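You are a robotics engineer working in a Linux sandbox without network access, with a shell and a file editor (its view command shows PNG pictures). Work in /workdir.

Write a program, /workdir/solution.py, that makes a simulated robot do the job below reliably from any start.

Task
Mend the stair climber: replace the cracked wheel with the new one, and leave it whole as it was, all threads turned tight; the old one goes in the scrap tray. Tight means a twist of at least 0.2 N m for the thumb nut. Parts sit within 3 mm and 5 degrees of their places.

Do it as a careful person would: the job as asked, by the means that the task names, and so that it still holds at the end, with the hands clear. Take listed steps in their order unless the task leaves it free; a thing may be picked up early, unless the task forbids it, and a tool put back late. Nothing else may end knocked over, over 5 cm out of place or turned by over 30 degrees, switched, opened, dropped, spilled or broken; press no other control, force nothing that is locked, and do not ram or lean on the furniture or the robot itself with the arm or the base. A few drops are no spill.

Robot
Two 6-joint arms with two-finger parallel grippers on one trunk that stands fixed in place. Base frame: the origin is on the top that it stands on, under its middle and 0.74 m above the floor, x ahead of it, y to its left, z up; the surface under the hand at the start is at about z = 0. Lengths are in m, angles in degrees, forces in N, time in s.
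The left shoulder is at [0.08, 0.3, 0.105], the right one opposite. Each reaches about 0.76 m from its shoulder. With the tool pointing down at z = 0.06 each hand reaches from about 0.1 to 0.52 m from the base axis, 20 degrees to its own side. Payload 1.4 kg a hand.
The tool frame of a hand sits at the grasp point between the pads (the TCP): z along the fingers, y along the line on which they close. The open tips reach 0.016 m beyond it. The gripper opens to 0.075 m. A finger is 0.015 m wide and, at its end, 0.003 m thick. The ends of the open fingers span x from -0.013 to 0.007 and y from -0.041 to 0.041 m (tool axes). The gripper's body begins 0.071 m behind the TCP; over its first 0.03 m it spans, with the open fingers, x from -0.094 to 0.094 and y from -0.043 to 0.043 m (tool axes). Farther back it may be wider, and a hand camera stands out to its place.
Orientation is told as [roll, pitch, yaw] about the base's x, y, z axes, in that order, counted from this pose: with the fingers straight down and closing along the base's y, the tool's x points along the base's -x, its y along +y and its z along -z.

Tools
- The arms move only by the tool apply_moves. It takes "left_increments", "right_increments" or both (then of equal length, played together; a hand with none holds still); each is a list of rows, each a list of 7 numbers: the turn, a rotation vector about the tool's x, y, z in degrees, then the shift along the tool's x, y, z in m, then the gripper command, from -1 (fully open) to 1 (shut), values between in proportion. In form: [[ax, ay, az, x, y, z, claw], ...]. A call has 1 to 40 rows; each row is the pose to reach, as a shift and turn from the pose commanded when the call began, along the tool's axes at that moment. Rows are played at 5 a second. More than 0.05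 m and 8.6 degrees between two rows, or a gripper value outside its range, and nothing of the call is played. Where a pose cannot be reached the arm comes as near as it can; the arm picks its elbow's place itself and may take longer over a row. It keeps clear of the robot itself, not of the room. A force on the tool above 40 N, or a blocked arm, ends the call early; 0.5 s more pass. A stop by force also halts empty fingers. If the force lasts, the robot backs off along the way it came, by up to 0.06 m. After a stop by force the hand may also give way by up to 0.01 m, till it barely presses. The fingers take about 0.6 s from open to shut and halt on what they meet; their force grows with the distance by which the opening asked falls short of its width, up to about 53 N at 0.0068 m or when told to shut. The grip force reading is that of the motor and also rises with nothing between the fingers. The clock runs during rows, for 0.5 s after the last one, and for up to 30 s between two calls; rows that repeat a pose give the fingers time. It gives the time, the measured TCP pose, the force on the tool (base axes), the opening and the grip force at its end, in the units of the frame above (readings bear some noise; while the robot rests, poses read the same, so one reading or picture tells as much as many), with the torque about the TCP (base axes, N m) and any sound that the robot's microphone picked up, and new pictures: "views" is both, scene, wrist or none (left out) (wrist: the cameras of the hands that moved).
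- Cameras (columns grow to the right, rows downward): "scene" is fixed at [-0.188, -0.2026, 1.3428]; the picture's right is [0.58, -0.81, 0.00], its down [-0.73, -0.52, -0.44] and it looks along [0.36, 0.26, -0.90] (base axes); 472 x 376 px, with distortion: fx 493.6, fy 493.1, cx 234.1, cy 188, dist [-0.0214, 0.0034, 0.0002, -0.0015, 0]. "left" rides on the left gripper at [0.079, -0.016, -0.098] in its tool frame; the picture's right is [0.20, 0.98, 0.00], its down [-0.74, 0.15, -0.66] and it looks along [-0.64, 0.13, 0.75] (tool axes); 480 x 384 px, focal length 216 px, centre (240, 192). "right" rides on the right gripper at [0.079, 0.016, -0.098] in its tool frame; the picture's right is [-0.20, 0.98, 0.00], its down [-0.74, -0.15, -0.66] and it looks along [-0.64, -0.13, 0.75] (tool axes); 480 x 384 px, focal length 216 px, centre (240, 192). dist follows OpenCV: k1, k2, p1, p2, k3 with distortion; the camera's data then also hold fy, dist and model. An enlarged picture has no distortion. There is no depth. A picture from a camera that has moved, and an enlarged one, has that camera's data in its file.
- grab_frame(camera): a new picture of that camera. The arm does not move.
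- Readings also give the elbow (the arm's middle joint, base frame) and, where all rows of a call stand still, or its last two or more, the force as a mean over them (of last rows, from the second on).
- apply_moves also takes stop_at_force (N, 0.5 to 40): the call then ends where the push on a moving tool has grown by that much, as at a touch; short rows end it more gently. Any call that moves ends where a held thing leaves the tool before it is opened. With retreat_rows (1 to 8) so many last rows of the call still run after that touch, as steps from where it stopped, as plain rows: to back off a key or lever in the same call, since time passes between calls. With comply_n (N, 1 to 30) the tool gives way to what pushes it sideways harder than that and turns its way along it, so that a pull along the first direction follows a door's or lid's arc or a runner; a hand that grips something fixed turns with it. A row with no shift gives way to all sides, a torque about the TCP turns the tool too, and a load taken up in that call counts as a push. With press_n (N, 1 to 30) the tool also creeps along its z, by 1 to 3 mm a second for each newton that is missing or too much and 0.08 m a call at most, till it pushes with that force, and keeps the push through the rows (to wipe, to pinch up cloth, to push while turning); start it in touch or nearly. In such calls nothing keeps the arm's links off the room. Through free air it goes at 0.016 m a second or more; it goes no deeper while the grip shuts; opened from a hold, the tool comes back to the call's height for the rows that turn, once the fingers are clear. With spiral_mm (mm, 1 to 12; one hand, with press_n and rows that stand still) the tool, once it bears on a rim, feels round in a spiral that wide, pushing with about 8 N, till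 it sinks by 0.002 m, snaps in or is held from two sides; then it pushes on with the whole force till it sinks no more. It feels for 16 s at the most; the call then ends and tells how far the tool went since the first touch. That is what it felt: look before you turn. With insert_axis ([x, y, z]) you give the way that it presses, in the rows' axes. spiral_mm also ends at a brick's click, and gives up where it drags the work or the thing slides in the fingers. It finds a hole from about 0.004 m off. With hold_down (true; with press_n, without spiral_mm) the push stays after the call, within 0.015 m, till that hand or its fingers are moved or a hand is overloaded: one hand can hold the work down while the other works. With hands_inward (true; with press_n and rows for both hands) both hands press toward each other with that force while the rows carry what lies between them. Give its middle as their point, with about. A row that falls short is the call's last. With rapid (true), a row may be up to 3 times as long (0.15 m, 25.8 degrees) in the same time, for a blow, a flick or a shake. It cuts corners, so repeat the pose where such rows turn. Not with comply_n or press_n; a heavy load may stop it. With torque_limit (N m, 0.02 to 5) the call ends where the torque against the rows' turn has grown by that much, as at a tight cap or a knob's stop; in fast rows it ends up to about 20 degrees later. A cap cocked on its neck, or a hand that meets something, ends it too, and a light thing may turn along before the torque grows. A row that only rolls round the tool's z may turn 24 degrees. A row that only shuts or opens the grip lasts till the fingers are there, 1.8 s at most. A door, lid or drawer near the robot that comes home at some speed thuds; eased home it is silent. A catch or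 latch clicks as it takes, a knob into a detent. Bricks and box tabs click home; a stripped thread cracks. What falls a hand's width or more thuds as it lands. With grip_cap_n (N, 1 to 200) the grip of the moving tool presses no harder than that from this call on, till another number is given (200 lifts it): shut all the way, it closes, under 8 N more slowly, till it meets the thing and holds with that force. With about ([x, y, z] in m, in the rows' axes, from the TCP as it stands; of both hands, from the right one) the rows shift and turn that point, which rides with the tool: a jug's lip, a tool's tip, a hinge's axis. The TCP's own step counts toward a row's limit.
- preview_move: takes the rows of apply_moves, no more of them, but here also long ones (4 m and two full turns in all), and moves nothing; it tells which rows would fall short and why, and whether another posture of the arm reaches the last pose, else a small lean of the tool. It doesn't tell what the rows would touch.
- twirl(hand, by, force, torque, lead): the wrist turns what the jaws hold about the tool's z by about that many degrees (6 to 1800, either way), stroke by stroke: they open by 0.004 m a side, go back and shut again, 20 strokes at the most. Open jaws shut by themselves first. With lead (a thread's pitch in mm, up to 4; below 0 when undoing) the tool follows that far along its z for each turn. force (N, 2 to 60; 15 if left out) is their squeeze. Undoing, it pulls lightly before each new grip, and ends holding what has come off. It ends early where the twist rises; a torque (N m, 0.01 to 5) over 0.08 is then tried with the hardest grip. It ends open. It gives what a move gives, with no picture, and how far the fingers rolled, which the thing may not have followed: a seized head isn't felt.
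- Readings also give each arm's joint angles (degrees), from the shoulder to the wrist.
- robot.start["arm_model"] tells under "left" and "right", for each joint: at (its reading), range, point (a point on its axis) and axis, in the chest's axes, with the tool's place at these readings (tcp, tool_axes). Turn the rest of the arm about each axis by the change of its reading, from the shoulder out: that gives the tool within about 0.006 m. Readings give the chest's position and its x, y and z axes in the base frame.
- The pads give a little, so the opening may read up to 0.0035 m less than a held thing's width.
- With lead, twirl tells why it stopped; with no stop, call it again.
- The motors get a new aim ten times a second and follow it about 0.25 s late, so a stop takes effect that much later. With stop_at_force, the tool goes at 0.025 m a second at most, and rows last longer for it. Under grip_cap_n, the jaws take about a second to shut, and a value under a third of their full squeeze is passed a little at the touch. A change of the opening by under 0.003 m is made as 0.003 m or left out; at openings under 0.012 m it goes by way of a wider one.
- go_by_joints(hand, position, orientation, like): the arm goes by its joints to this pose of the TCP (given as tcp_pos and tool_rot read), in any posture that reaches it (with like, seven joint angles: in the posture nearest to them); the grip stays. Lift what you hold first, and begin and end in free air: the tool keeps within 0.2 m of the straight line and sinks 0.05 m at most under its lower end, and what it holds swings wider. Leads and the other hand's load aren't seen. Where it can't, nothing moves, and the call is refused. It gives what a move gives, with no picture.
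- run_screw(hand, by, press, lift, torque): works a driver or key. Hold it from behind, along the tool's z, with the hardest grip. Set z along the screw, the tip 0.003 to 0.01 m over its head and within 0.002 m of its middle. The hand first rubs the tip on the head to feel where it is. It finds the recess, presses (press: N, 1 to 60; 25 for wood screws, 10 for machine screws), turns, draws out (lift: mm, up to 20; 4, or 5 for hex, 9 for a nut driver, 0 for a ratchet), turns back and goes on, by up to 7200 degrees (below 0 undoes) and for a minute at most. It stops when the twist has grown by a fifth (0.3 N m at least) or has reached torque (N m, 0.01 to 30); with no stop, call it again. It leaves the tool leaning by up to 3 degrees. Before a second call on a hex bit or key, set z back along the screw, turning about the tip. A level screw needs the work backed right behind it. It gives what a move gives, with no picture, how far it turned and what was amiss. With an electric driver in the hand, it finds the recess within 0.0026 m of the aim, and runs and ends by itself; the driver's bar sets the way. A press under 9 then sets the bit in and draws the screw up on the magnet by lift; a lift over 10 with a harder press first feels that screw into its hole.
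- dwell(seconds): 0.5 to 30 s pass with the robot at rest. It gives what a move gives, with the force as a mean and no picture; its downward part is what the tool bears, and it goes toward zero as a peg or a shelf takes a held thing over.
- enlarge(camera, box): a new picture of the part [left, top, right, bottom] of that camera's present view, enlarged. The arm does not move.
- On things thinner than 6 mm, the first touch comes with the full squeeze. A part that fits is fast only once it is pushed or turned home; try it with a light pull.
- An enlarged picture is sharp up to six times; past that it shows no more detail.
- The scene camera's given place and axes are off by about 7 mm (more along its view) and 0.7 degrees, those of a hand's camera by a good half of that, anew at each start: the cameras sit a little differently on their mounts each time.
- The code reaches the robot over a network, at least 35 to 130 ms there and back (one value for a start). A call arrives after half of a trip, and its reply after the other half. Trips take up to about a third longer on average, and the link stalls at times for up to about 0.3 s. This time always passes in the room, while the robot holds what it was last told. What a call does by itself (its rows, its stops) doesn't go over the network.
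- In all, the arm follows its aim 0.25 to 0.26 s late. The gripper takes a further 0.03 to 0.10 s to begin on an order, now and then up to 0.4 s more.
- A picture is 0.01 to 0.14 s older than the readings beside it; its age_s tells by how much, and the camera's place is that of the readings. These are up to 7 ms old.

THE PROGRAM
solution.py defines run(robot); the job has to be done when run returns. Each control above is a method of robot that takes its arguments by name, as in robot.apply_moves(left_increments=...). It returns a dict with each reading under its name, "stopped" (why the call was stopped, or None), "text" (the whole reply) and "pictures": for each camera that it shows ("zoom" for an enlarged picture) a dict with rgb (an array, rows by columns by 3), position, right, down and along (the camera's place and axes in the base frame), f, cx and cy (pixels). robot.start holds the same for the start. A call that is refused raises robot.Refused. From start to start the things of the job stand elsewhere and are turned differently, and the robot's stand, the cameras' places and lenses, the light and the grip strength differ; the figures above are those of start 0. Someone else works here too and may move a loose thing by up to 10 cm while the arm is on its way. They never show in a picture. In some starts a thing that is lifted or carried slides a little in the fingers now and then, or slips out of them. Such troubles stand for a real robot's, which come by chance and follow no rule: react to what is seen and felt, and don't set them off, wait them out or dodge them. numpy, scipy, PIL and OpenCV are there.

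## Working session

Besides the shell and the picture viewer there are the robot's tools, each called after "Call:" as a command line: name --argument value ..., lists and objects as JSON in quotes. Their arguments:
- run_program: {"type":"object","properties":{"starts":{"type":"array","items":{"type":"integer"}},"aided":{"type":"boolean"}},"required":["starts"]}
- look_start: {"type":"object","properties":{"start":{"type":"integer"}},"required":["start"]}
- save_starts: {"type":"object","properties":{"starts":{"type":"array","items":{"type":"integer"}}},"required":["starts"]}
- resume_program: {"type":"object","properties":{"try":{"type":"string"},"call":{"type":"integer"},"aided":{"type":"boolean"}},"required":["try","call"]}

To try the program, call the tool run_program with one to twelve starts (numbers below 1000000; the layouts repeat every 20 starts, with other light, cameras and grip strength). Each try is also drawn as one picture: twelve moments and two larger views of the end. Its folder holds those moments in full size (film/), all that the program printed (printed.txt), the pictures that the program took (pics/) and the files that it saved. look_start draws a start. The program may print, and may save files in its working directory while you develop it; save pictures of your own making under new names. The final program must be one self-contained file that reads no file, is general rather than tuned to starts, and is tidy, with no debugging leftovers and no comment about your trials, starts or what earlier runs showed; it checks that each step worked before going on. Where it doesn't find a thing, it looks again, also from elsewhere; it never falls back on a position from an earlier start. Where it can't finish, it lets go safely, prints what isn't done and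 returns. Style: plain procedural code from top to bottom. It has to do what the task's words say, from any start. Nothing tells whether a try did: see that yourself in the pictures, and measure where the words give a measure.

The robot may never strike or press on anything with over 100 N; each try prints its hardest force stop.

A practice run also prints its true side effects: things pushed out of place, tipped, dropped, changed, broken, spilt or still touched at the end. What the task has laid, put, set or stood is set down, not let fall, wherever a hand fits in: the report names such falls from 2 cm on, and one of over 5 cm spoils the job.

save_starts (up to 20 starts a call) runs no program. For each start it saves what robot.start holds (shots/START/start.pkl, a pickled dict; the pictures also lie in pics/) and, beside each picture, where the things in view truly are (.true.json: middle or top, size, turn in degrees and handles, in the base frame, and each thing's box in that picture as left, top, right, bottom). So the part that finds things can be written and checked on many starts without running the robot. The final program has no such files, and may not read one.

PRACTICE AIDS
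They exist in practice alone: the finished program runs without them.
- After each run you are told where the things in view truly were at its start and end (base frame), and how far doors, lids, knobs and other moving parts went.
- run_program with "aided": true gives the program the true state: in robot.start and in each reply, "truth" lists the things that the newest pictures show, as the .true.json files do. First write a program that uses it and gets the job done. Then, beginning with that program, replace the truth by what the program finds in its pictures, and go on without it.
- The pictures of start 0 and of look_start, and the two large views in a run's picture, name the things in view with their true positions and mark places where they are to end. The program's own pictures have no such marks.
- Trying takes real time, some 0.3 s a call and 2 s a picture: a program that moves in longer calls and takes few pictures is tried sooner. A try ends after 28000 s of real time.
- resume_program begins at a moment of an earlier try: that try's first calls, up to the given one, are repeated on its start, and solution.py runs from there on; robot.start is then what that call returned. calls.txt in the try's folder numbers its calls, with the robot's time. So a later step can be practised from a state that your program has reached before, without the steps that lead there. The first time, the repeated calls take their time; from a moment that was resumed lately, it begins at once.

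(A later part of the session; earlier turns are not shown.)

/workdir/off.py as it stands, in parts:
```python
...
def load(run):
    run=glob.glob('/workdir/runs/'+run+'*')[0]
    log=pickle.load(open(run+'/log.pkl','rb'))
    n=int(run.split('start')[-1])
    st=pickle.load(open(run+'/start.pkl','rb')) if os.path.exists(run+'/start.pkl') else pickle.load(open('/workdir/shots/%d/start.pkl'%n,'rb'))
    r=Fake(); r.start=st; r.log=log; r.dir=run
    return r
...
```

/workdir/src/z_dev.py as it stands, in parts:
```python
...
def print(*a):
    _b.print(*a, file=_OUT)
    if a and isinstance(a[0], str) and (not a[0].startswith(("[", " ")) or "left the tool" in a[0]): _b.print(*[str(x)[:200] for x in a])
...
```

```bash
cd /workdir && cat src/e_sense.py src/f_bench.py
```

```text
# ---------------------------------------------------------------- looking

def around(T, radius, foot, top):
    return carry(T, np.vstack([circle(UP * z, radius, 0, 12)[:, :3] for z in (foot, top)]))


def enlarged(robot, camera, whole, points):
    """A new picture of that part of a camera's view in which these points lie, or of all of it."""
    low, high = np.zeros(2), np.array(whole["open"].shape[::-1], float)
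    if points is not None:
        pixels = np.clip(project(whole, points), low, high)
        size = np.clip((np.ptp(pixels, axis=0) / high).max() * 1.1, 0.18, 1) * high
        low = np.clip((pixels.min(0) + pixels.max(0) - size) / 2, low, high - size)
        high = low + size
    reply = robot.enlarge(camera=camera, box=[int(round(v)) for v in (*low, *high)])
    return make_view(reply["pictures"]["zoom"], whole["camera"])


def scene_view(job, points=None):
    return enlarged(job["robot"], "scene", job["scene"], points)


def hand_view(arm, points=None):
    """A view from the hand's camera with the fingers masked."""
    view = enlarged(arm["robot"], arm["side"], dict(arm["lens"], camera=tool(arm) @ arm["mount"]), points)
    if arm["calibrated"]:
        view = covered(view, [carry(tool(arm), hull) for hull in finger_hulls(arm["opening"])], 0.0012)
    return view


def past_load(arm, view):
    """The view with what the hand holds masked too."""
    if not arm["held"]:
        return view
    return covered(view, [hull_of(solid) for solid in solids_of(arm["held"]["kind"], tool(arm) @ arm["grasp"])], 0.0015)


def calibrate_camera(arm):
    """Finds how the camera sits on the hand from where it sees the fingertips."""
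    grip(arm, 0.05)
    outline, T = finger_outline(arm["opening"]), tool(arm)
    view = hand_view(arm, around(T, 0.042, -0.025, 0.02))
    seen, support = best_fit(view, lambda eye: outline, T, [0.005] * 3 + [0.4] * 3, 0.012, 0.85)
    if support > 0.7:
        arm["mount"], arm["calibrated"] = inverse(seen) @ view["camera"], True
    return arm["calibrated"]


def offsets_for(arm, climber, seen):
    """The joint offsets at which the climber, seen at one pose, would be seen at the other."""
    return solve(arm, climber @ inverse(seen) @ tool(arm), arm["q"]) - arm["q"]


def align(arm, job):
    """Corrects the arm's offsets by a look at the climber."""
    view = past_load(arm, hand_view(arm, around(job["climber"], 0.095, 0.02, 0.07)))
    for shift, angle, span in ((0.004, 1.5, 0.008), (0.012, 4, 0.025), (0.02, 5, 0.05)):
        seen, support = best_fit(view, lambda eye: climber_outline(eye, job), job["climber"],
                                 [shift] * 3 + [angle] * 3, span, 0.65)
        if support > 0.5:
            arm["offset"] = offsets_for(arm, job["climber"], seen)
            return True
    return False


def recognise_climber(view, job):
    """The whole climber's pose in a view that is only roughly placed, or None."""
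    for star in find_stars(view, job["climber"][:2, 3], 0.08, PLATE_SEAT)[:2]:
        plate, _ = best_fit(view, plate_outline, star, [0.012] * 3 + [4] * 3, 0.006, 0.75)
        fits = [best_fit(view, lambda eye: climber_outline(eye, job), plate @ level(-UP * PLATE_SEAT, 120 * k),
                         [0.006] * 3 + [3] * 3, 0.0, 0.7) for k in range(3)]
        seen, support = max(fits, key=lambda fit: fit[1])
        if support > 0.6:
            return seen
    return None


def tyre_brightness(view, job, climber, wheel):
    tyre = placed(circle(UP * 0.029, 0.0335, 0, 60), wheel["seat"])
    points = carry(climber, in_sight(tyre, carry(inverse(climber), view["camera"][:3, 3]), climber_solids(job))[:, :3])
    points = points[is_open(view, project(view, points))]
    return np.median(colour_at(view, points).mean(1)) if len(points) > 8 else np.nan


def survey_climber(arm, job):
    """Measures the climber's place and tells the cracked wheel, with its pale worn tyre, from the black ones."""
    view = hand_view(arm, around(job["climber"], 0.12, 0.02, 0.07))
    seen = recognise_climber(view, job)
    if seen is None:
        return False

    def offsets(place):
        return offsets_for(arm, level((*place[:2], 0), place[2]), seen)

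    # Of the level places on the bench, take the one that needs the least joint offsets.
    place, steps = np.array([*seen[:2, 3], heading(seen)]), np.diag([0.001, 0.001, 0.2])
    slopes = np.array([offsets(place + step) - offsets(place) for step in steps]).T
    place = place - steps @ np.linalg.lstsq(slopes, offsets(place), rcond=None)[0]
    job["climber"], arm["offset"] = level((*place[:2], 0), place[2]), offsets(place)
    tyres = np.array([tyre_brightness(view, job, seen, wheel) for wheel in job["wheels"]])
    if np.isnan(tyres).any() or tyres.max() < 1.4 * np.median(tyres):
        return False
    job["cracked"] = job["wheels"][int(np.argmax(tyres))]
    job["cracked"]["name"] = "cracked wheel"
    return True


def fit_part(view, kind, guess, shift, span):
    """The pose of a loose or held part near the guess, or None."""
    spin = {"nut": 12, "plate": 8, "tray": 8, "wheel": 0.1}[kind]
    seen, support = best_fit(view, LOOSE_OUTLINES[kind], guess, [shift] * 3 + [1.5, 1.5, spin], span, 0.75)
    return seen if support > 0.5 else None


def see(arm, job, part):
    """Measures where a part is from the hand above it. False if it isn't where it was thought to be."""
    if part["place"] == "climber":
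        part["pose"] = job["climber"] @ part["seat"]
        return align(arm, job)
    radius, height = KINDS[part["kind"]]["radius"], KINDS[part["kind"]]["height"]
    span, guess = max(0.018, 0.35 * radius), level(part["pose"][:3, 3], heading(part["pose"]))
    view = past_load(arm, hand_view(arm, around(guess, radius + span, 0, height)))
    seen = fit_part(view, part["kind"], guess, span / 3, span)
    if seen is not None:
        part["pose"] = seen
    return seen is not None


def see_grasp(arm):
    """Measures how the held part sits in the fingers."""
    kind, guess = arm["held"]["kind"], tool(arm) @ arm["grasp"]
    view = hand_view(arm, around(guess, KINDS[kind]["radius"] + 0.004, 0, KINDS[kind]["height"]))
    seen = fit_part(view, kind, guess, 0.003, 0.006)
    if seen is not None:
        arm["grasp"] = inverse(tool(arm)) @ seen
    return seen is not None


def nut_height(arm, job, nut, guess):
    """How far a nut on its stud stands over its seat, or None if it isn't seen there."""
    T = raised(job["climber"] @ nut["seat"], guess)
    view = hand_view(arm, around(T, 0.018, 0, 0.015))
    seen, support = best_fit(view, ring_outline, T, [0.0002, 0.0002, 0.003, 0.1, 0.1, 0.1], 0.0, 0.7)
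    return seen[2, 3] - NUT_SEAT if support > 0.5 else None
# ---------------------------------------------------------------- getting about over the bench

def obstacles(job, but=None):
    """Everything known to stand on the bench, as solids."""
    local = np.array(climber_solids(job, but) + [[0.01, y, 0.085, 0, 0.02] for y in (-0.03, 0.03)])
    solids = np.c_[carry(job["climber"], local[:, :3] * [1, 1, 0])[:, :2], local[:, 2:]].tolist()
    for part in job["parts"]:
        if part["place"] in ("bench", "tray") and part is not but and part["pose"] is not None:
            solids += solids_of(part["kind"], part["pose"])
    return np.array(solids)


def overlap(points, solids, margin):
    """How far the points would have to rise to be clear over all solids within the margin."""
    near = np.linalg.norm(points[:, None, :2] - solids[:, :2], axis=-1) < solids[:, 2] + margin
    return max(0.0, ((solids[:, 4] - points[:, None, 2]) * near).max())


def load_points(arm):
    points = hand_points(arm["opening"])
    if arm["held"]:
        solids = solids_of(arm["held"]["kind"], np.eye(4))
        points = np.vstack([points] + [carry(arm["grasp"], hull_of(solid)[:12]) for solid in solids])
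    return points


def travel(arm, job, goal, opening=None):
    """Goes up, across and down to a pose, no higher than it takes to clear what is on the way."""
    start, solids, points = tool(arm), obstacles(job), load_points(arm)
    if distance(start[:3, 3], goal[:3, 3]) > 0.04:
        # A loose thing may have been moved anywhere.
        solids = np.vstack([solids, [0, 0, 1, 0, KINDS["wheel"]["height"]]])
    height = max(start[2, 3], goal[2, 3])
    for _ in range(4):
        lifted, over = raised(start, height - start[2, 3]), raised(goal, height - goal[2, 3])
        across = line(arm, lifted, over, 0.02)
        rise = max(overlap(carry(raised(forward(arm, q + arm["offset"])[0], -0.014), points), solids, 0.02)
                   for q in across)
        if rise < 0.001:
            break
        height += rise
    path = line(arm, start, lifted, 0.01) if height > start[2, 3] + 0.002 else []
    path += across + (line(arm, over, goal, 0.01) if height > goal[2, 3] + 0.002 else [])
    if follow(arm, path, opening=opening):
        raise Trouble("the hand ran into something")


def clear_of_robot(job, position, margin):
    """Whether a position, or each of several, is this far from the trunk and from the shoulders' axes."""
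    feet = np.array([arm["points"][0, :2] for arm in job["arms"]] + [(-0.03, 0)])
    return np.linalg.norm(position[..., None, :2] - feet, axis=-1).min(-1) > margin


def rated_poses(arm, job, part, make_pose, rise):
    """The tool poses, by yaw, at which the hand is clear and can also stand higher: (cost, pose)."""
    solids, points = obstacles(job, but=part), hand_points(KINDS[part["kind"]]["width"] + FINGER_ROOM)
    facing, rated = bearing(arm, make_pose(0)[:3, 3]), []
    for angle in (0, 30, -30, 60, -60, 90, -90):
        T = make_pose(facing + angle)
        try:
            low, high = (forward(arm, eased(arm, raised(T, up)) + arm["offset"])[0] for up in (0, rise))
        except Trouble:
            continue
        # Open fingers bear a lean about their closing line better than one across it.
        weights = [1 if arm["held"] else 3, 1, 1]
        forced = [np.linalg.norm(weights * turn_vector(T[:3, :3].T @ reached[:3, :3])) for reached in (low, high)]
        if overlap(carry(low, points), solids, 0.006) == 0:
            rated.append((np.degrees(np.mean(forced)) + abs(angle) / 120, low))
    return rated


def grasp_poses(arm, job, part, where):
    """Poses of the tool round a part that lies there; close to the shoulder the hand has to lean back."""
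    def at(yaw, back):
        upright = where @ hand_down(UP * KINDS[part["kind"]]["grip"], yaw - heading(where))
        return upright @ pitched(back)

    rated = [(cost + back, T) for back in ((0, 15, 30) if stretch(arm, where[:3, 3]) < 0.18 else (0,))
             for cost, T in rated_poses(arm, job, part, lambda yaw: at(yaw, back), 0.0)]
    return [entry for entry in rated if entry[0] < 35]


def placing_poses(arm, job, position, rise=0.0):
    """Poses of the tool that hold its part level at this position, turned any way."""
    back = inverse(arm["grasp"])
    return rated_poses(arm, job, arm["held"], lambda yaw: level(position, yaw - heading(back)) @ back, rise)


def best_pose(arm, rated):
    return next((T for _, T in sorted(rated, key=lambda entry: entry[0]) if clears_body(arm, T)), None)


def choose_spot(arms, job, part):
    """A bare spot on the bench near the climber where these arms can set the part down and take it again."""
    grid, radius = job["grid"], KINDS[part["kind"]]["radius"]
    taken = obstacles(job, but=part)[:, :3].tolist() + job["blocked"]
    taken += [[*other["spot"][:2], KINDS[other["kind"]]["radius"] + 0.008] for other in job["parts"]
              if other is not part and other["spot"] is not None]
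    taken = np.array(taken)
    gap = (np.linalg.norm(grid[..., None, :] - taken[:, :2], axis=-1) - taken[:, 2]).min(-1) - radius
    unseen = np.maximum(0, radius + 0.015 - distance_transform_edt(job["bare"]) * (grid[1, 0, 0] - grid[0, 0, 0]))
    offsets = grid - job["climber"][:2, 3]
    cost = np.linalg.norm(offsets, axis=-1) + 8 * unseen + 2 * np.maximum(0, 0.045 - gap)
    for arm in arms:
        out = np.linalg.norm(grid - arm["points"][0, :2], axis=-1)
        cost = cost + 3 * np.maximum(0, out - 0.37) + 3 * np.maximum(0, 0.22 - out)
    # The leaflet stands beyond the climber's front.
    cost[(gap < 0.02) | (offsets @ job["climber"][:2, 0] > 0.05) | ~clear_of_robot(job, grid, 0.185)] = np.inf
    while np.isfinite(cost.min()):
        spot = np.r_[grid[np.unravel_index(np.argmin(cost), cost.shape)], 0]
        if all(any(rating < 10 for rating, _ in grasp_poses(arm, job, part, pose(spot))) for arm in arms):
            return spot
        cost[np.linalg.norm(grid - spot[:2], axis=-1) < 0.015] = np.inf
    raise Trouble("there is no room on the bench for the " + part["name"])


def spot_is_bare(arm, spot, radius):
    view = past_load(arm, hand_view(arm, around(pose(spot), radius + 0.06, 0, 0)))
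    grid = ground_grid(spot, radius + 0.06, 0.003)
    bare, shown = bare_bench(view, grid)
    return (shown & ~bare & (np.linalg.norm(grid - spot[:2], axis=-1) < radius + 0.005)).sum() < 12


def viewpoint(arm, position, height, angle=0):
    """A pose from which the hand's camera has the position in full view, in front of the fingers."""
    facing = bearing(arm, position)
    point = np.r_[position[:2], height] + 0.015 * toward(facing + angle)
    return hand_down(point + (np.clip(stretch(arm, point), 0.2, 0.4) - stretch(arm, point)) * toward(facing), facing + angle)


def sightings(view, job, part, centre, half):
    """Places in the view where the part may lie, leaving out what is known to be another part."""
    others = [(job["climber"] @ other["seat"] if other["place"] == "climber" else other["pose"])
              for other in job["parts"] if other is not part and other["kind"] == part["kind"] and other["place"] != "hand"]
    apart = {"nut": 0.02, "wheel": 0.055, "plate": 0.0, "tray": 0.0}[part["kind"]]
    return [T for T in find_parts(view, part["kind"], centre, half) if clear_of_robot(job, T[:3, 3], 0.09)
            and all(other is None or distance(T[:3, 3], other[:3, 3]) > apart for other in others)][:3]


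def search(arm, job, part):
    """Yields places where a lost part may lie: seen from here, by the scene camera, then from round about."""
    last = job["climber"][:3, 3] if part["pose"] is None else part["pose"][:3, 3]
    yield from sightings(past_load(arm, hand_view(arm)), job, part, last, 0.2)
    for half in (0.2, 0.5):
        yield from sightings(scene_view(job, around(pose(last), half, 0, 0)), job, part, last, half)
    for reach, count in ((0.0, 1), (0.1, 5), (0.22, 8)):
        for k in range(count):
            centre = last + reach * toward(360 * k / count)
            lookout = viewpoint(arm, centre, 0.16)
            if clear_of_robot(job, lookout[:3, 3], 0.17) and carry(inverse(job["climber"]), lookout[:3, 3])[0] < 0.07:
                travel(arm, job, lookout)
                yield from sightings(past_load(arm, hand_view(arm)), job, part, centre, 0.16)
```

```bash
cd /workdir && cat src/g_handle.py src/h_nuts.py
```

```text
# ---------------------------------------------------------------- taking and placing

def clearance(part):
    """From its grip, the hand has to rise this far for the fingertips to be clear over a part."""
    kind = KINDS[part["kind"]]
    return kind["height"] + TIP + 0.006 - kind["grip"]


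def hover_over(arm, job, part):
    """Brings the open fingers over a part and measures it. Returns the pose to grip it at, or None."""
    rated, before = grasp_poses(arm, job, part, part["pose"]), part["pose"]
    if part["kind"] == "plate" and part["place"] == "bench":
        # The plate goes back the way round that it was, so the wrist has to be at ease over its seat too.
        needed = heading(job["climber"]) - heading(before) - bearing(arm, job["climber"][:3, 3])
        rated = [(cost + abs(wrapped(heading(T) + needed)) / 60, T) for cost, T in rated]
    goal = best_pose(arm, rated)
    if goal is None:
        return None
    travel(arm, job, raised(goal, clearance(part) + 0.008), KINDS[part["kind"]]["width"] + FINGER_ROOM)
    return pose(part["pose"][:3, 3] - before[:3, 3]) @ goal if see(arm, job, part) else None


def over_tray(arm, job, tray):
    """Brings the held wheel over the middle of the tray. Returns the pose that sets it in, or None."""
    goal = best_pose(arm, [entry for entry in placing_poses(arm, job, tray["pose"][:3, 3]) if entry[0] < 14])
    for _ in range(5):
        if goal is None:
            break
        travel(arm, job, raised(goal, TRAY["rim"] + 0.025))
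        if not see(arm, job, tray):
            break
        floor = tray["pose"][:3, 3] + UP * TRAY["floor"]
        goal = pose(floor - (goal @ arm["grasp"])[:3, 3]) @ goal
        if distance(floor, (tool(arm) @ arm["grasp"])[:3, 3]) < 0.01:
            return goal
    return None


def find(arm, job, part, hover):
    """Hovers over a thing, wherever it has got to. Returns what hover gives."""
    if part["place"] == "climber":
        part["pose"] = job["climber"] @ part["seat"]
    last = part["pose"]
    found = None if last is None else hover(arm, job, part)
    if found is None and part["place"] == "bench":
        for place in search(arm, job, part):
            if part["kind"] == "plate":
                place = spun(place, 120 * round(wrapped(heading(last) - heading(place)) / 120))
            part["pose"] = place
            found = hover(arm, job, part)
            if found is not None:
                break
            part["pose"] = last
    return found


def straddle(arm, job, part, goal):
    """Centres the open fingers over a part and lowers them round it. False if it has moved or they miss it."""
    offset = goal[:3, 3] - part["pose"][:3, 3]

    def target(height):
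        return pose(part["pose"][:3, 3] + offset + UP * height, goal[:3, :3])

    def miss(height):
        return np.abs(carry(inverse(target(height)), tool(arm)[:3, 3]))

    for attempt in range(6):
        settle(arm, target(clearance(part)), 0.001, tries=2)
        if not see(arm, job, part):
            break
        if miss(clearance(part)).max() < 0.004:
            move(arm, target(0), 0.004)
            if see(arm, job, part) and (miss(0) < np.array([0.002, 0.003, 0.002]) * (1 + 0.2 * attempt)).all():
                return True
            move(arm, raised(tool(arm), clearance(part)), 0.006)
    return False


def close_on(arm, part):
    grip(arm, 0.0)
    if abs(arm["opening"] - KINDS[part["kind"]]["width"]) > 0.004:
        grip(arm, KINDS[part["kind"]]["width"] + FINGER_ROOM)
        return False
    return True


def hold(arm, part):
    """Notes that the part is in the fingers."""
    grasp = inverse(tool(arm)) @ part["pose"]
    grasp[1, 3] = 0.0
    arm["held"], arm["grasp"], part["place"] = part, grasp, "hand"


def take(arm, job, part):
    """Picks a loose part off the bench or the climber."""
    for _ in range(4):
        goal = find(arm, job, part, hover_over)
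        if goal is None:
            raise Trouble("the " + part["name"] + " can't be found within reach")
        if straddle(arm, job, part, goal) and close_on(arm, part):
            height = STUD_TOP + 0.006 - part["pose"][2, 3] if part["place"] == "climber" else 0.012
            hold(arm, part)
            start = tool(arm)
            move(arm, raised(start, height), 0.004, free=False)
            if tool(arm)[2, 3] - start[2, 3] < height - 0.007:
                raise Trouble("the " + part["name"] + " doesn't come off")
            see_grasp(arm)
            return
    raise Trouble("the " + part["name"] + " can't be gripped")


def lower(arm, goal, push, pace=0.004):
    """Aims the tool a little below the goal. Returns how far above that aim something holds it."""
    move(arm, raised(goal, -push), pace, free=False)
    return tool(arm)[2, 3] - goal[2, 3] + push


def let_go(arm, place):
    part = arm["held"]
    relax(arm)
    part["pose"], part["place"], arm["held"] = tool(arm) @ arm["grasp"], place, None
    grip(arm, KINDS[part["kind"]]["width"] + FINGER_ROOM)


def set_down(arm, job, goal, place):
    """Lowers the held part till it stands, and lets go."""
    part = arm["held"]
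    see_grasp(arm)
    travel(arm, job, raised(goal, 0.015))
    for push in np.arange(0.005, 0.03, 0.004):
        if lower(arm, goal, push) > 0.0035:
            break
    let_go(arm, place)
    see(arm, job, part)
    move(arm, raised(tool(arm), 0.025), 0.008)


def park(arm, job, arms):
    """Sets the held part down on a bare spot that all these arms reach."""
    part = arm["held"]
    radius = KINDS[part["kind"]]["radius"]
    for _ in range(6):
        if part["spot"] is None:
            part["spot"] = choose_spot(arms, job, part)
        goal = best_pose(arm, placing_poses(arm, job, part["spot"]))
        if goal is not None:
            travel(arm, job, raised(goal, 0.05))
            if spot_is_bare(arm, part["spot"], radius):
                set_down(arm, job, goal, "bench")
                part["spot"] = None
                return
        job["blocked"].append([*part["spot"][:2], 0.01])
        part["spot"] = None
    raise Trouble("there is no room on the bench for the " + part["name"])


def scrap(arm, job):
    """Sets the held wheel down in the scrap tray or, if that is too far, where the other arm gets at it."""
    wheel, tray = arm["held"], job["tray"]
    near = tray["pose"] is None or stretch(arm, tray["pose"][:3, 3]) < 0.54
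    goal = find(arm, job, tray, over_tray) if near else None
    if goal is None:
        park(arm, job, job["arms"])
    else:
        set_down(arm, job, goal, "tray")
        x, y, z = carry(inverse(tray["pose"]), wheel["pose"][:3, 3])
        if abs(x) > TRAY["length"] / 2 or abs(y) > TRAY["width"] / 2 or z > TRAY["rim"] / 2:
            wheel["place"] = "bench"


def with_part(arm, job, part, step):
    """Takes the part and does the step with it; a part that slips out is found and taken again."""
    for _ in range(5):
        try:
            if part["kind"] == "nut" and part["place"] == "climber":
                undo(arm, job, part)
            elif arm["held"] is not part:
                take(arm, job, part)
            return step()
        except Slipped:
            last = tool(arm) @ arm["grasp"]
            part["pose"], part["place"], arm["held"] = level((*last[:2, 3], 0), heading(last)), "bench", None
    raise Trouble("the " + part["name"] + " keeps slipping out of the fingers")


def line_up(arm, job, height, yaw, tolerance):
    """Hovers with the held part this high over its seat, in line with it as closely as the camera tells."""
    part = arm["held"]
    seat = raised(job["climber"] @ part["seat"], height)

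    def goal():
        back = inverse(arm["grasp"])
        return (seat if yaw is None else level(seat[:3, 3], yaw - heading(back))) @ back

    travel(arm, job, raised(goal(), 0.004))
    align(arm, job)
    see_grasp(arm)
    # The plate has to be in line at its three holes, the others at their middle.
    points = np.array(AXLES if yaw is None else [np.zeros(3)])
    for attempt in range(10):
        settle(arm, goal(), tolerance, tries=2)
        if not align(arm, job):
            raise Trouble("the climber can't be seen past the " + part["name"])
        miss = np.linalg.norm((carry(tool(arm) @ arm["grasp"], points) - carry(seat, points))[:, :2], axis=1).max()
        if miss < tolerance * (1 + 0.1 * attempt):
            break
    return raised(goal(), -height)


def sink(arm, height):
    """Aims straight down by this much from where the tool is. Returns how far it stays above that."""
    return lower(arm, tool(arm), height, 0.003)


def put_on(arm, job):
    """Slides the held wheel or plate down over its studs onto its seat."""
    part = arm["held"]
    seat = job["climber"] @ part["seat"]
    height = STUD_TOP + 0.003 - seat[2, 3]
    yaw = None if part["kind"] == "plate" else heading(best_pose(arm, placing_poses(arm, job, seat[:3, 3], height + 0.012)))
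    for _ in range(8):
        goal = line_up(arm, job, height, yaw, 0.0005 if yaw is None else 0.0008)
        while True:
            left = tool(arm)[2, 3] - goal[2, 3]
            if sink(arm, min(left + 0.006, 0.02)) > 0.004:
                break
        align(arm, job)
        see_grasp(arm)
        if (tool(arm) @ arm["grasp"])[2, 3] - seat[2, 3] < 0.0025:
            let_go(arm, "climber")
            move(arm, raised(tool(arm), 0.025), 0.006)
            return
        move(arm, raised(goal, height + 0.004), 0.004, free=False)
    raise Trouble("the " + part["name"] + " doesn't go on")
# ---------------------------------------------------------------- the thumb nuts
# A nut is turned in strokes of the wrist: to a higher yaw undoes it, to a lower one does it up.

def grip_point(job, nut):
    """Where the TCP is when the fingers hold the nut on its seat."""
    return (job["climber"] @ nut["seat"])[:3, 3] + UP * KINDS["nut"]["grip"]


def stroke_ends(arm, point):
    """The lowest and the highest yaw that the wrist can give the hand at this point."""
    facing, ends = bearing(arm, point), []
    for side in (-1, 1):
        angles = [angle for angle in range(116, 40, -2)
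                  if room(arm, joints_for(arm, hand_down(point + UP * 0.02, facing + side * angle))) > 5]
        if not angles:
            raise Trouble("a nut is out of the arm's reach")
        ends.append(facing + side * angles[0])
    return ends


def swing(arm, axis, yaw, heights, pace=20, centre=False, **options):
    """Rolls the hand to a yaw round an upright axis, aiming the TCP through these heights."""
    T = tool(arm)
    first = roll(arm, T)
    off_axis, count, path = (T[:3, 3] - axis) * [1, 1, 0], int(abs(yaw - first) / pace) + 1, [arm["q"]]
    for share in np.arange(1, count + 1) / count:
        angle = share * (yaw - first)
        point = np.r_[axis[:2], np.interp(share, np.linspace(0, 1, len(heights)), heights)]
        point += carry(level((0, 0, 0), angle), off_axis) * (1 - share * centre)
        path.append(eased(arm, hand_down(point, first + angle), path[-1]))
    return follow(arm, path[1:], free=centre, rapid=pace > 7, **options)


def swing_back(arm, job, nut, yaw, height):
    """Opens the fingers and rolls them back round the nut, clear over the plate, for a new stroke."""
    goal = hand_down(grip_point(job, nut) + UP * height, yaw)
    swing(arm, goal[:3, 3], yaw, goal[2, 3] + np.array([0.006, 0.006, 0.006, 0.005, 0.001]), centre=True,
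          opening=KINDS["nut"]["width"] + FINGER_ROOM)
    align(arm, job)
    if (abs(carry(inverse(goal), tool(arm)[:3, 3])) > [0.0035, 0.005, 0.0035]).any():
        move(arm, raised(tool(arm), 0.018), 0.006, free=False)
        come_round(arm, job, nut, goal)


def come_round(arm, job, nut, goal):
    """Brings the open fingers down round a nut on its stud."""
    travel(arm, job, raised(goal, 0.022), KINDS["nut"]["width"] + FINGER_ROOM)
    if not (see(arm, job, nut) and straddle(arm, job, nut, goal)):
        raise Trouble("the fingers don't get round a nut")


def undo(arm, job, nut):
    """Unscrews a nut, pulling lightly, till it comes away in the fingers."""
    point = grip_point(job, nut)
    low, high = stroke_ends(arm, point)
    come_round(arm, job, nut, hand_down(point, low))
    nut["seated"], height = False, 0.0
    for _ in range(24):
        z, before = point[2] + height, tool(arm)[2, 3]
        swing(arm, point, high, (z, z + 0.006), opening=0.0)
        if arm["opening"] < KINDS["nut"]["width"] - 0.004:
            raise Trouble("a nut has left its stud")
        if tool(arm)[2, 3] - before > 0.003:
            before = tool(arm)[2, 3]
            move(arm, raised(tool(arm), 0.01), 0.004, free=False)
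            if tool(arm)[2, 3] - before > 0.005:
                nut["pose"] = level(tool(arm)[:3, 3] - UP * KINDS["nut"]["grip"], heading(tool(arm)) + 15)
                hold(arm, nut)
                see_grasp(arm)
                return
        height = min(height + THREAD_PITCH * (high - low) / 360, THREAD_LENGTH)
        swing_back(arm, job, nut, low, height)
    raise Trouble("a nut doesn't come off")


def start_thread(arm, job):
    """Sets the held nut on its stud and turns it till it holds against a light pull."""
    nut = arm["held"]
    point = grip_point(job, nut)
    low, high = stroke_ends(arm, point)
    for _ in range(10):
        if lean(arm["grasp"]) > 4:
            park(arm, job, [arm])
            take(arm, job, nut)
        goal = line_up(arm, job, STUD_TOP + 0.003 - NUT_SEAT, high, 0.00045)
        z = goal[2, 3] + THREAD_LENGTH
        sink(arm, tool(arm)[2, 3] - z + 0.004)
        align(arm, job)
        if tool(arm)[2, 3] < z + 0.0018:
            swing(arm, point, low, (z - 0.004, z - 0.004), pace=10)
            before = tool(arm)[2, 3]
            move(arm, raised(tool(arm), 0.008), 0.004, free=False)
            if tool(arm)[2, 3] - before < 0.003:
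                let_go(arm, "climber")
                return
        move(arm, raised(tool(arm), 0.01), 0.004, free=False)
        see_grasp(arm)
    raise Trouble("a nut doesn't catch its thread")


def twist(arm):
    return arm["reply"][arm["side"] + "_moment"][2]


def wring(arm, point, low, torque):
    """Turns a nut that bears on its seat in small steps. True once the wrist feels this torque."""
    for _ in range(12):
        yaw = roll(arm, tool(arm)) - 8
        if yaw < low:
            break
        swing(arm, point, yaw, [tool(arm)[2, 3]], pace=4)
        if twist(arm) > torque:
            return True
    return False


def tighten(arm, job, nut):
    """Runs a started nut down and turns it tight. False if it binds or stays above its seat."""
    point = grip_point(job, nut)
    low, high = stroke_ends(arm, point)
    height, friction, tight = THREAD_LENGTH - THREAD_PITCH * (high - low) / 360, [0.05], False
    for _ in range(18):
        swing_back(arm, job, nut, high, height)
        seen = nut_height(arm, job, nut, height)
        height = max(0.0, height if seen is None else seen)
        stroke = THREAD_PITCH * (high - low) / 360
        brisk = seen is not None and height > stroke + 0.0003
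        heights = point[2] + np.array([height, max(0.0, height - stroke)])
        if swing(arm, point, low, heights, pace=20 if brisk else 6, opening=0.0, torque_limit=0.3):
            tight = wring(arm, point, low, TIGHT + min(np.median(friction), 0.2))
            if tight:
                break
        else:
            friction.append(twist(arm))
            height = heights[1] - point[2]
    relax(arm)
    grip(arm, KINDS["nut"]["width"] + FINGER_ROOM)
    align(arm, job)
    seen = nut_height(arm, job, nut, 0.0)
    move(arm, raised(tool(arm), 0.025), 0.008, free=False)
    nut["seated"] = tight and (height if seen is None else seen) < 0.0008
    return nut["seated"]


def screw_on(arm, job, nut):
    for _ in range(3):
        with_part(arm, job, nut, lambda: start_thread(arm, job))
        if tighten(arm, job, nut):
            return
    raise Trouble("a nut doesn't go tight on its seat")
```

```bash
cd /workdir && cat src/i_job.py src/z_dev.py exp/full.py exp/e6.py ed.py off.py
```

```text
# ---------------------------------------------------------------- the job

def make_part(name, kind, seat=None, place="climber"):
    return {"name": name, "kind": kind, "seat": seat, "place": place, "seated": True, "pose": None, "spot": None}


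def make_job(robot):
    job = {"robot": robot, "arms": [make_arm(robot, side) for side in ("left", "right")],
           "scene": make_view(robot.start["pictures"]["scene"]), "blocked": [], "cracked": None,
           "wheels": [make_part("wheel", "wheel", pose(axle + UP * WHEEL_SEAT)) for axle in AXLES],
           "nuts": [make_part("nut", "nut", pose(axle + UP * NUT_SEAT)) for axle in AXLES],
           "plate": make_part("plate", "plate", pose(UP * PLATE_SEAT)),
           "spare": make_part("new wheel", "wheel", place="bench"),
           "tray": make_part("scrap tray", "tray", place="bench")}
    job["parts"] = job["wheels"] + job["nuts"] + [job["plate"], job["spare"], job["tray"]]
    return job


def wake(arm):
    """Lifts the hand off its rest and calibrates its camera, against another background if need be."""
    start = tool(arm)
    for angle in (0, 35, -35, 70):
        move(arm, spun(raised(start, 0.03), angle))
        if calibrate_camera(arm):
            return
    raise Trouble("the camera doesn't see the fingers")


def retire(arm, job):
    """Takes the hand back to where it began, clear of everything."""
    move(arm, raised(tool(arm), 0.02), 0.01, free=False)
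    travel(arm, job, raised(forward(arm, arm["rest"] + arm["offset"])[0], 0.03))


def survey(job):
    """Finds the climber and measures it with the nearer hand. Returns that arm."""
    stars = find_stars(job["scene"], (0.3, 0.0), 0.45, PLATE_SEAT)
    if not stars:
        raise Trouble("the climber can't be seen")
    sighted = stars[0][:3, 3] * [1, 1, 0]
    job["climber"] = level(sighted, heading(stars[0]))
    arm = min(job["arms"], key=lambda arm: stretch(arm, sighted))
    wake(arm)
    for back, angle in ((0.02, 0), (0.03, 45), (0.03, -45), (0.05, 0), (0.0, 90)):
        facing = bearing(arm, sighted) + angle
        travel(arm, job, hand_down(job["climber"][:3, 3] - back * toward(facing) + UP * 0.15, facing))
        if survey_climber(arm, job):
            break
    else:
        raise Trouble("the climber's cracked wheel can't be made out")
    # The scene camera is off by much the same for everything on the bench.
    job["scene"]["camera"] = pose(job["climber"][:3, 3] - sighted) @ job["scene"]["camera"]
    job["spare"]["seat"] = job["cracked"]["seat"]
    return arm


def survey_bench(arm, job):
    """Finds the new wheel, the tray, and bare spots for the parts that come off."""
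    views, centre = [scene_view(job), job["scene"], hand_view(arm)], job["climber"][:2, 3]
    job["grid"] = ground_grid(centre, 0.36, 0.01)
    job["bare"] = np.any([bare_bench(view, job["grid"])[0] for view in views], axis=0)
    for thing, half in ((job["spare"], 0.35), (job["tray"], 0.55)):
        seen = [T for view in views[:2] for T in sightings(view, job, thing, centre, half)]
        thing["pose"] = seen[0] if seen else None
    for part in [job["plate"]] + job["nuts"]:
        part["spot"] = choose_spot([arm], job, part)


def call_in(arm, job):
    """Readies the second arm and sets its offsets by the climber."""
    wake(arm)
    for angle in (0, 30, -30):
        travel(arm, job, viewpoint(arm, job["climber"][:3, 3], 0.15, angle))
        seen = recognise_climber(hand_view(arm, around(job["climber"], 0.13, 0.02, 0.07)), job)
        if seen is not None:
            arm["offset"] = offsets_for(arm, job["climber"], seen)
            return


def mend(job):
    arm = survey(job)
    survey_bench(arm, job)
    for nut in job["nuts"]:
        with_part(arm, job, nut, lambda: park(arm, job, [arm]))
    with_part(arm, job, job["plate"], lambda: park(arm, job, [arm]))
    with_part(arm, job, job["cracked"], lambda: scrap(arm, job))
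    with_part(arm, job, job["spare"], lambda: put_on(arm, job))
    with_part(arm, job, job["plate"], lambda: put_on(arm, job))
    for nut in job["nuts"]:
        screw_on(arm, job, nut)
    retire(arm, job)
    if job["cracked"]["place"] != "tray":
        arm = min(job["arms"], key=lambda arm: stretch(arm, job["tray"]["pose"][:3, 3]))
        if not arm["calibrated"]:
            call_in(arm, job)
        with_part(arm, job, job["cracked"], lambda: scrap(arm, job))
        retire(arm, job)


def stand_down(arm, job):
    """Sets down what the hand holds and takes the hand away."""
    try:
        if arm["held"]:
            park(arm, job, [arm])
        grip(arm, max(arm["opening"], KINDS["plate"]["width"] + FINGER_ROOM))
        retire(arm, job)
    except (Trouble, Slipped, job["robot"].Refused) as trouble:
        print("The", arm["side"], "hand couldn't be taken away:", trouble)


def not_done(job):
    checks = [(job["cracked"] is not None and job["cracked"]["place"] == "tray", "the cracked wheel isn't in the tray"),
              (job["spare"]["place"] == "climber", "the new wheel isn't on"),
              (job["plate"]["place"] == "climber", "the plate isn't back on"),
              (all(nut["seated"] for nut in job["nuts"]), "not all nuts are tight")]
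    return [text for done, text in checks if not done]


def run(robot):
    job = make_job(robot)
    try:
        mend(job)
    except (Trouble, Slipped, robot.Refused) as trouble:
        print("Stopped:", trouble)
        for arm in job["arms"]:
            if arm["calibrated"]:
                stand_down(arm, job)
    print("Not done: " + "; ".join(not_done(job)) if not_done(job) else "The stair climber is mended.")
# ================================================================ development only
import time as _time, pickle as _pickle, os as _os
np.set_printoptions(precision=2, suppress=True, linewidth=200)
_N = [0]
_LOG = []
_T0 = _time.time()
_TRUTH = [None]
import builtins as _b
_OUT = open("log.txt", "w", buffering=1)
def print(*a):
    _b.print(*a, file=_OUT)
    if a and isinstance(a[0], str) and (not a[0].startswith(("[", " ")) or "left the tool" in a[0]): _b.print(*[str(x)[:200] for x in a])
class Spy:
    def __init__(s, robot):
        s._r = robot; s.start = robot.start; s.Refused = robot.Refused; _pickle.dump(dict(robot.start), open("start.pkl", "wb"))
    def __getattr__(s, name):
        def call(**k):
            r = getattr(s._r, name)(**k)
            _N[0] += 1
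            if r.get("truth"): _TRUTH[0] = r["truth"]
            _LOG.append((name, k, {a: b for a, b in r.items() if a != "pictures"}))
            if r.get("stopped") or name in ("twirl",) or "reach" in r["text"] or "sound" in r["text"] or name == "preview_move":
                print("   [%d %s] %s" % (_N[0], name, " | ".join(l for l in r["text"].split("\n") if not l.startswith(("left_", "right_", "chest", "time_s")))[:600]))
            return r
        return call
def say(*a): print("[%d t%.0f]" % (_N[0], _time.time() - _T0), *a)
def show(arm, tag=""):
    r, s = arm["reply"], arm["side"]; T = tool(arm)
    say(tag, "tool", T[:3, 3] * 1000, "yaw %.1f lean %.1f" % (heading(T), lean(T)), "w %.1f" % (arm["opening"] * 1000), "F", r[s + "_force"], "M", r[s + "_moment"], "g", r[s + "_grasp_force"], "aim-q", arm["aim"] - arm["q"], "t", r["time_s"])
def truth(name):
    return [(t["centre"], t["yaw"], t["tilt"]) for t in (_TRUTH[0] or []) if t["name"] == name and "centre" in t]
_best_fit = best_fit
_K = [0]
_FITS = []
_JOB = [None]
def best_fit(view, shape, guess, spread, span, enough):
    T, support = _best_fit(view, shape, guess, spread, span, enough)
    views = [view]
    d = difference(T, guess)
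    say("      fit %.2f" % support, d[:3] * 1000, np.degrees(d[3:]))
    _FITS.append((_N[0], {k: v for k, v in view.items() if k not in ("rgb", "channels", "open")}, np.packbits(view["open"]), getattr(shape, "__name__", ""), T, support, [(p["name"], p["place"], p["seated"]) for p in _JOB[0]["parts"]] if _JOB[0] else None))
    im = np.clip(views[0]["rgb"], 0, 255).astype(np.uint8)[..., ::-1].copy()
    im[views[0]["open"] == 0] = im[views[0]["open"] == 0] // 2 + np.array([60, 0, 60], np.uint8)
    im = cv2.resize(im, None, fx=2, fy=2, interpolation=cv2.INTER_CUBIC)
    for p in trace(views[0], shape, T)[1]:
        cv2.circle(im, tuple(np.round((p * 2 + 0.5) * 8).astype(int).tolist()), 8, (0, 0, 255), -1, cv2.LINE_AA, 3)
    _K[0] += 1
    cv2.imwrite("fit_%03d_%d.jpg" % (_N[0], _K[0]), im, [cv2.IMWRITE_JPEG_QUALITY, 85])
    return T, support
def dump(): _pickle.dump(_LOG, open("log.pkl", "wb")); _pickle.dump(_FITS, open("fits.pkl", "wb"))
def checkpoint(tag, **state):
    """Call right after a move; resume at the printed call."""
    import copy
    def strip(o):
        if isinstance(o, dict): return {k: strip(v) for k, v in o.items() if k not in ("robot",)}
        return o
    robots = []
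    def walk(o, seen):
        if isinstance(o, dict) and id(o) not in seen:
            seen.add(id(o))
            if "robot" in o: robots.append((o, o["robot"])); o["robot"] = None
            for v in o.values(): walk(v, seen)
        elif isinstance(o, list):
            for v in o: walk(v, seen)
    walk(state, set())
    _pickle.dump((_N[0], state), open("ck_%s.pkl" % tag, "wb"))
    for o, r in robots: o["robot"] = r
    say("CHECKPOINT", tag, "call", _N[0])
def restore(path, robot):
    n, state = _pickle.load(open(path, "rb")); _N[0] = n
    def walk(o, seen):
        if isinstance(o, dict) and id(o) not in seen:
            seen.add(id(o))
            if "robot" in o: o["robot"] = robot
            for v in o.values(): walk(v, seen)
        elif isinstance(o, list):
            for v in o: walk(v, seen)
    walk(state, set())
    return state
def _wrap(name):
    f = globals()[name]
    def g(*a, **k):
        arm = a[0] if a and isinstance(a[0], dict) and "side" in a[0] else None
        tag = name + " " + " ".join(x["name"] for x in a if isinstance(x, dict) and "name" in x)
        if name in _BEFORE: say(">>", tag)
        r = f(*a, **k)
        if name in _AFTER and arm is not None:
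            extra = "" if r is None or isinstance(r, np.ndarray) and r.ndim == 2 else str(np.round(r * 1000, 2) if isinstance(r, float) else r)
            if name == "see_grasp": extra += " g %s tilt %s" % (arm["grasp"][:3, 3] * 1000, np.degrees(np.arcsin(arm["grasp"][:2, 2])))
            if name == "align": extra += " off %s" % arm["offset"]
            T = tool(arm); rep = arm["reply"]; sd = arm["side"]
            say(" ", tag, extra, "| tcp", T[:3, 3] * 1000, "yaw %.1f lean %.1f w %.1f" % (heading(T), lean(T), arm["opening"] * 1000), "F", rep[sd + "_force"], "Mz", rep[sd + "_moment"][2], moved() if name in _TRUE else "")
        return r
    globals()[name] = g
_PREV = {}
def moved():
    out = []
    now = {(t["name"], tuple(t["centre"]), t["yaw"], t["tilt"]) for t in (_TRUTH[0] or []) if "centre" in t and t["name"] not in ("leaflet", "stock carton")}
    if not _PREV: _PREV.update({k: 1 for k in now}); return ""
    for k in now:
        if k not in _PREV: out.append(k); _PREV[k] = 1
    return "TRUE %s" % out if out else ""
_BEFORE = {"take", "park", "undo", "put_on", "start_thread", "line_up", "set_down", "search", "tighten", "scrap", "call_in", "retire", "stand_down"}
_AFTER = {"travel", "align", "see", "see_grasp", "straddle", "close_on", "lower", "let_go", "settle", "spot_is_bare", "swing", "nut_height", "line_up", "wring", "tighten", "in_reach_"}
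_TRUE = {"see", "see_grasp", "lower", "let_go", "swing", "line_up", "travel"}
for _n in _BEFORE | _AFTER:
    if _n in globals(): _wrap(_n)
_run, _make_job = run, make_job
def make_job(robot):
    _JOB[0] = _make_job(robot); return _JOB[0]
_with_part = with_part
def with_part(arm, job, part, step):
    if _LOG[-1][0] == "apply_moves": checkpoint("%d" % _N[0], job=job, arm=arm)
    return _with_part(arm, job, part, step)
def run(robot):
    try: _run(Spy(robot))
    finally: dump()
def nuts(): return [t for t in truth("thumb nut") if t[0][2] > 0.05]
def run(robot):
    robot = Spy(robot)
    st = restore("/workdir/runs/017_start4/ck_plateon.pkl", robot); job, arm = st["job"], st["arm"]; _JOB[0] = job
    try:
        nut = job["nuts"][0]
        point = (job["climber"] @ nut["seat"])[:3, 3] + UP * KINDS["nut"]["grip"]
        low, high = stroke_ends(arm, point)
        for n in job["nuts"]: n["pose"][2, 3] = 0
        take(arm, job, nut)
        start_thread(arm, job, nut, low, high)
        height = THREAD_LENGTH - THREAD_PITCH * (high - low) / 360
        for i in range(14):
            swing_back(arm, job, nut, high, height)
            say("height", nut_height(arm, job, nut, height), height, nuts())
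            if i == 6: checkpoint("low", job=job, arm=arm, height=height)
            z = point[2] + height
            height = max(0, height - THREAD_PITCH * (high - low) / 360)
            stopped = swing(arm, point, low, (z, point[2] + height), pace=20 if i < 6 else 6, opening=0.0, torque_limit=0.3)
            show(arm, "stroke"); say(nuts())
            if stopped: print(arm["reply"]["text"]); break
        for limit in (0.3, 0.5, 0.8, 1.2, 2.0):
            swing_back(arm, job, nut, high - 60, 0); say(nuts())
            stopped = swing(arm, point, high - 120, (point[2], point[2]), pace=3, opening=0.0, torque_limit=limit)
            show(arm, "limit %s" % limit); say(nuts()); print([l for l in arm["reply"]["text"].split("\n") if not l.startswith(("left_", "right_", "chest"))])
    finally:
        dump()
def sub(path,*pairs):
    s=open(path).read()
    for a,b in pairs:
        if isinstance(a,tuple):
            i=s.index(a[0]); j=s.index(a[1],i) if a[1] else len(s); s=s[:i]+b+s[j:]
        else:
            assert s.count(a)==1,(path,a,s.count(a)); s=s.replace(a,b)
    open(path,'w').write(s)
"""offline helpers"""
import glob, pickle, json, cv2, numpy as np, os
for p in sorted(glob.glob('/workdir/src/[a-y]_*.py')): exec(open(p).read())
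np.set_printoptions(precision=2, suppress=True, linewidth=200)
def pic(path):
    d=json.load(open(path[:-4]+'.json')); d['rgb']=cv2.imread(path)[...,::-1].copy(); return d
class Fake: pass
def load(run):
    run=glob.glob('/workdir/runs/'+run+'*')[0]
    log=pickle.load(open(run+'/log.pkl','rb'))
    n=int(run.split('start')[-1])
    st=pickle.load(open(run+'/start.pkl','rb')) if os.path.exists(run+'/start.pkl') else pickle.load(open('/workdir/shots/%d/start.pkl'%n,'rb'))
    r=Fake(); r.start=st; r.log=log; r.dir=run
    return r
def at_call(r,arm,n):
    """arm state and picture at call n"""
    for name,k,rep in r.log[:n]:
        if arm['side']+'_tcp_pos' in rep: last=rep
    read(arm,last)
    k=sum(name in('enlarge','grab_frame') for name,_,_ in r.log[:n])
    return pic([f for f in sorted(glob.glob(r.dir+'/pics/*.png'),key=lambda f:int(os.path.basename(f).split('_')[0])) if not os.path.basename(f).startswith('000')][k-1])
def draw(view,shape,T,name,k=2):
    im=np.clip(view['rgb'],0,255).astype(np.uint8)[...,::-1].copy()
    im[view['open']==0]=im[view['open']==0]//2+np.array([60,0,60],np.uint8)
    im=cv2.resize(im,None,fx=k,fy=k,interpolation=cv2.INTER_CUBIC)
    for p in trace(view,shape,T)[1]: cv2.circle(im,tuple(np.round((p*k+(k-1)/2)*8).astype(int).tolist()),10,(0,0,255),-1,cv2.LINE_AA,3)
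    cv2.imwrite(name,im)
def aims(r,side,upto=None):
    """commanded joints and readings after each move"""
    arm=make_arm(r,side); T=forward(arm,arm['q'])[0]; out=[]
    for n,(name,k,rep) in enumerate(r.log[:upto],1):
        if name=='apply_moves' and side+'_increments' in k:
            row=np.array(k[side+'_increments'][-1]); T=T@pose(row[3:6],turn(np.radians(row[:3]))); read(arm,rep)
            if rep['stopped']: T=forward(arm,arm['q'])[0]
            out.append((n,solve(arm,T,arm['q']),arm['q'].copy(),rep))
    return out
class Replay:
    def __init__(s,r):
        s.start=r.start; s.log=r.log; s.n=0; s.k=0; s.Refused=Exception
        s.files=[f for f in sorted(glob.glob(r.dir+'/pics/*.png'),key=lambda f:int(os.path.basename(f).split('_')[0])) if not os.path.basename(f).startswith('000')]
    def __getattr__(s,name):
        def call(**k):
            nm,kk,rep=s.log[s.n]; s.n+=1; assert nm==name,(nm,name,s.n); rep=dict(rep)
            if name in('enlarge','grab_frame'): rep['pictures']={'zoom':pic(s.files[s.k])}; s.k+=1
            return rep
        return call
def fits(run):
    """(call, view, shape name, T, support, parts) of each fit of a run"""
    run=glob.glob('/workdir/runs/'+run+'*')[0]
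    log=pickle.load(open(run+'/log.pkl','rb')); F=pickle.load(open(run+'/fits.pkl','rb'))
    files=[f for f in sorted(glob.glob(run+'/pics/*.png'),key=lambda f:int(os.path.basename(f).split('_')[0])) if 'zoom' in os.path.basename(f)]
    calls=[n for n,(name,_,_) in enumerate(log,1) if name=='enlarge']
    first=F[0][0]; base=0
    if first>len(log) or os.path.exists(run+'/resumed'): pass
    base=min(f[0] for f in F)-calls[0] if min(f[0] for f in F)>30 else 0
    assert len(files)==len(calls),(len(files),len(calls))
    for n,meta,op,name,T,s,parts in F:
        def get(n=n,meta=meta,op=op):
            v=make_view(pic(files[calls.index(n-base)]),meta['camera']); v['open']=np.unpackbits(op)[:v['open'].size].reshape(v['open'].shape); return v
        yield n,get,name,T,s,parts
```

```bash
cd /workdir && grep -h "out of reach" runs/0{19,20,21,22}*/log.txt runs/0{18,19,20,21}*/printed.txt 2>/dev/null | cut -c1-330 | sort -u -k3 | head -8; cat > t.py <<'E'
import pickle,glob,numpy as np
F=[]
for d in sorted(glob.glob('runs/022_*')):
    log=pickle.load(open(d+'/log.pkl','rb')); f=[]
    for n,(name,k,rep) in enumerate(log,1):
        if name=='apply_moves':
            s='left' if 'left_increments' in k else 'right'
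            f.append((np.linalg.norm(rep[s+'_force']),rep[s+'_force'][2],n))
    f=np.array(f); print(d, np.percentile(f[:,0],[50,90,99,100]).round(1), np.percentile(f[:,1],[0,1,50,99,100]).round(1))
E
python3 t.py
```

```text
   [314 apply_moves] right hand out of reach, approached as far as the arm can: row 1 (row 1: joint 1 at its end (1 is at the shoulder); short by 0.021 m and 7.0 degrees) | right joints allow a turn about the tool's z of: [0.0, -80.0]
   [290 apply_moves] right hand out of reach, approached as far as the arm can: row 1 (row 1: joint 4 at its end (1 is at the shoulder); short by 0.019 m and 2.0 degrees) | right joints allow a turn about the tool's z of: [30.0, -20.0]
   [225 apply_moves] right hand out of reach, approached as far as the arm can: row 1 (row 1: the arm would meet the robot's body; short by 0.004 m and 1.0 degrees) | right joints allow a turn about the tool's z of: [120.0, 0.0]
   [279 apply_moves] right hand out of reach, approached as far as the arm can: row 1 (row 1: the arm would meet the robot's body; short by 0.005 m and 1.0 degrees) | right joints allow a turn about the tool's z of: [120.0, 0.0]
   [286 apply_moves] right hand out of reach, approached as far as the arm can: row 1 (row 1: the arm would meet the robot's body; short by 0.006 m and 1.0 degrees) | right joints allow a turn about the tool's z of: [120.0, 0.0]
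   [243 apply_moves] right hand out of reach, approached as far as the arm can: row 1 (row 1: the arm would meet the robot's body; short by 0.008 m and 2.0 degrees) | right joints allow a turn about the tool's z of: [120.0, 0.0]
   [476 apply_moves] right hand out of reach, approached as far as the arm can: row 1 (row 1: the arm would meet the robot's body; short by 0.008 m and 4.0 degrees) | right joints allow a turn about the tool's z of: [0.0, -50.0] | stops so far: 1, the hardest at 43 N
   [470 apply_moves] right hand out of reach, approached as far as the arm can: row 10 (row 10: the arm would meet the robot's body; short by 0.008 m and 2.0 degrees) | right joints allow a turn about the tool's z of: [150.0, 0.0] | stops so far: 1, the hardest at 43 N
runs/022_start100 [ 2.4  4.9  9.5 12.6] [-9.9 -5.8  0.9  7.6 12.3]
runs/022_start101 [ 2.2  4.3  9.3 12.4] [-12.3  -3.8   0.9   7.7   9.2]
runs/022_start102 [ 2.2  5.   9.3 11.1] [-10.6  -4.    0.9   8.9  10.4]
runs/022_start103 [ 2.3  4.5  9.1 13. ] [-12.9  -5.5   1.    7.8   8.9]
runs/022_start106 [ 2.3  5.  10.  11.1] [-10.8  -3.2   0.9   9.1  10.6]
runs/022_start107 [ 2.5  6.  27.6 38.5] [-10.6  -3.5   1.   27.4  37.9]
runs/022_start111 [ 2.3  4.5  9.8 11.9] [-11.1  -5.6   0.9   8.3  11.5]
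runs/022_start112 [ 2.3  4.3  8.8 11.8] [-11.8  -5.    0.9   8.2   8.4]
runs/022_start113 [ 3.1  5.1 10.  10.7] [-4.9 -3.9  0.6  9.1  9.5]
runs/022_start115 [ 2.2  5.1 10.  16.5] [-11.6  -3.2   0.9   8.7  16.3]
runs/022_start116 [ 2.4  4.4  9.2 12.1] [-11.7  -4.1   0.9   7.8   9.1]
runs/022_start118 [ 2.2  4.4  9.7 15. ] [-11.9  -3.1   0.9   8.7  14.5]
```

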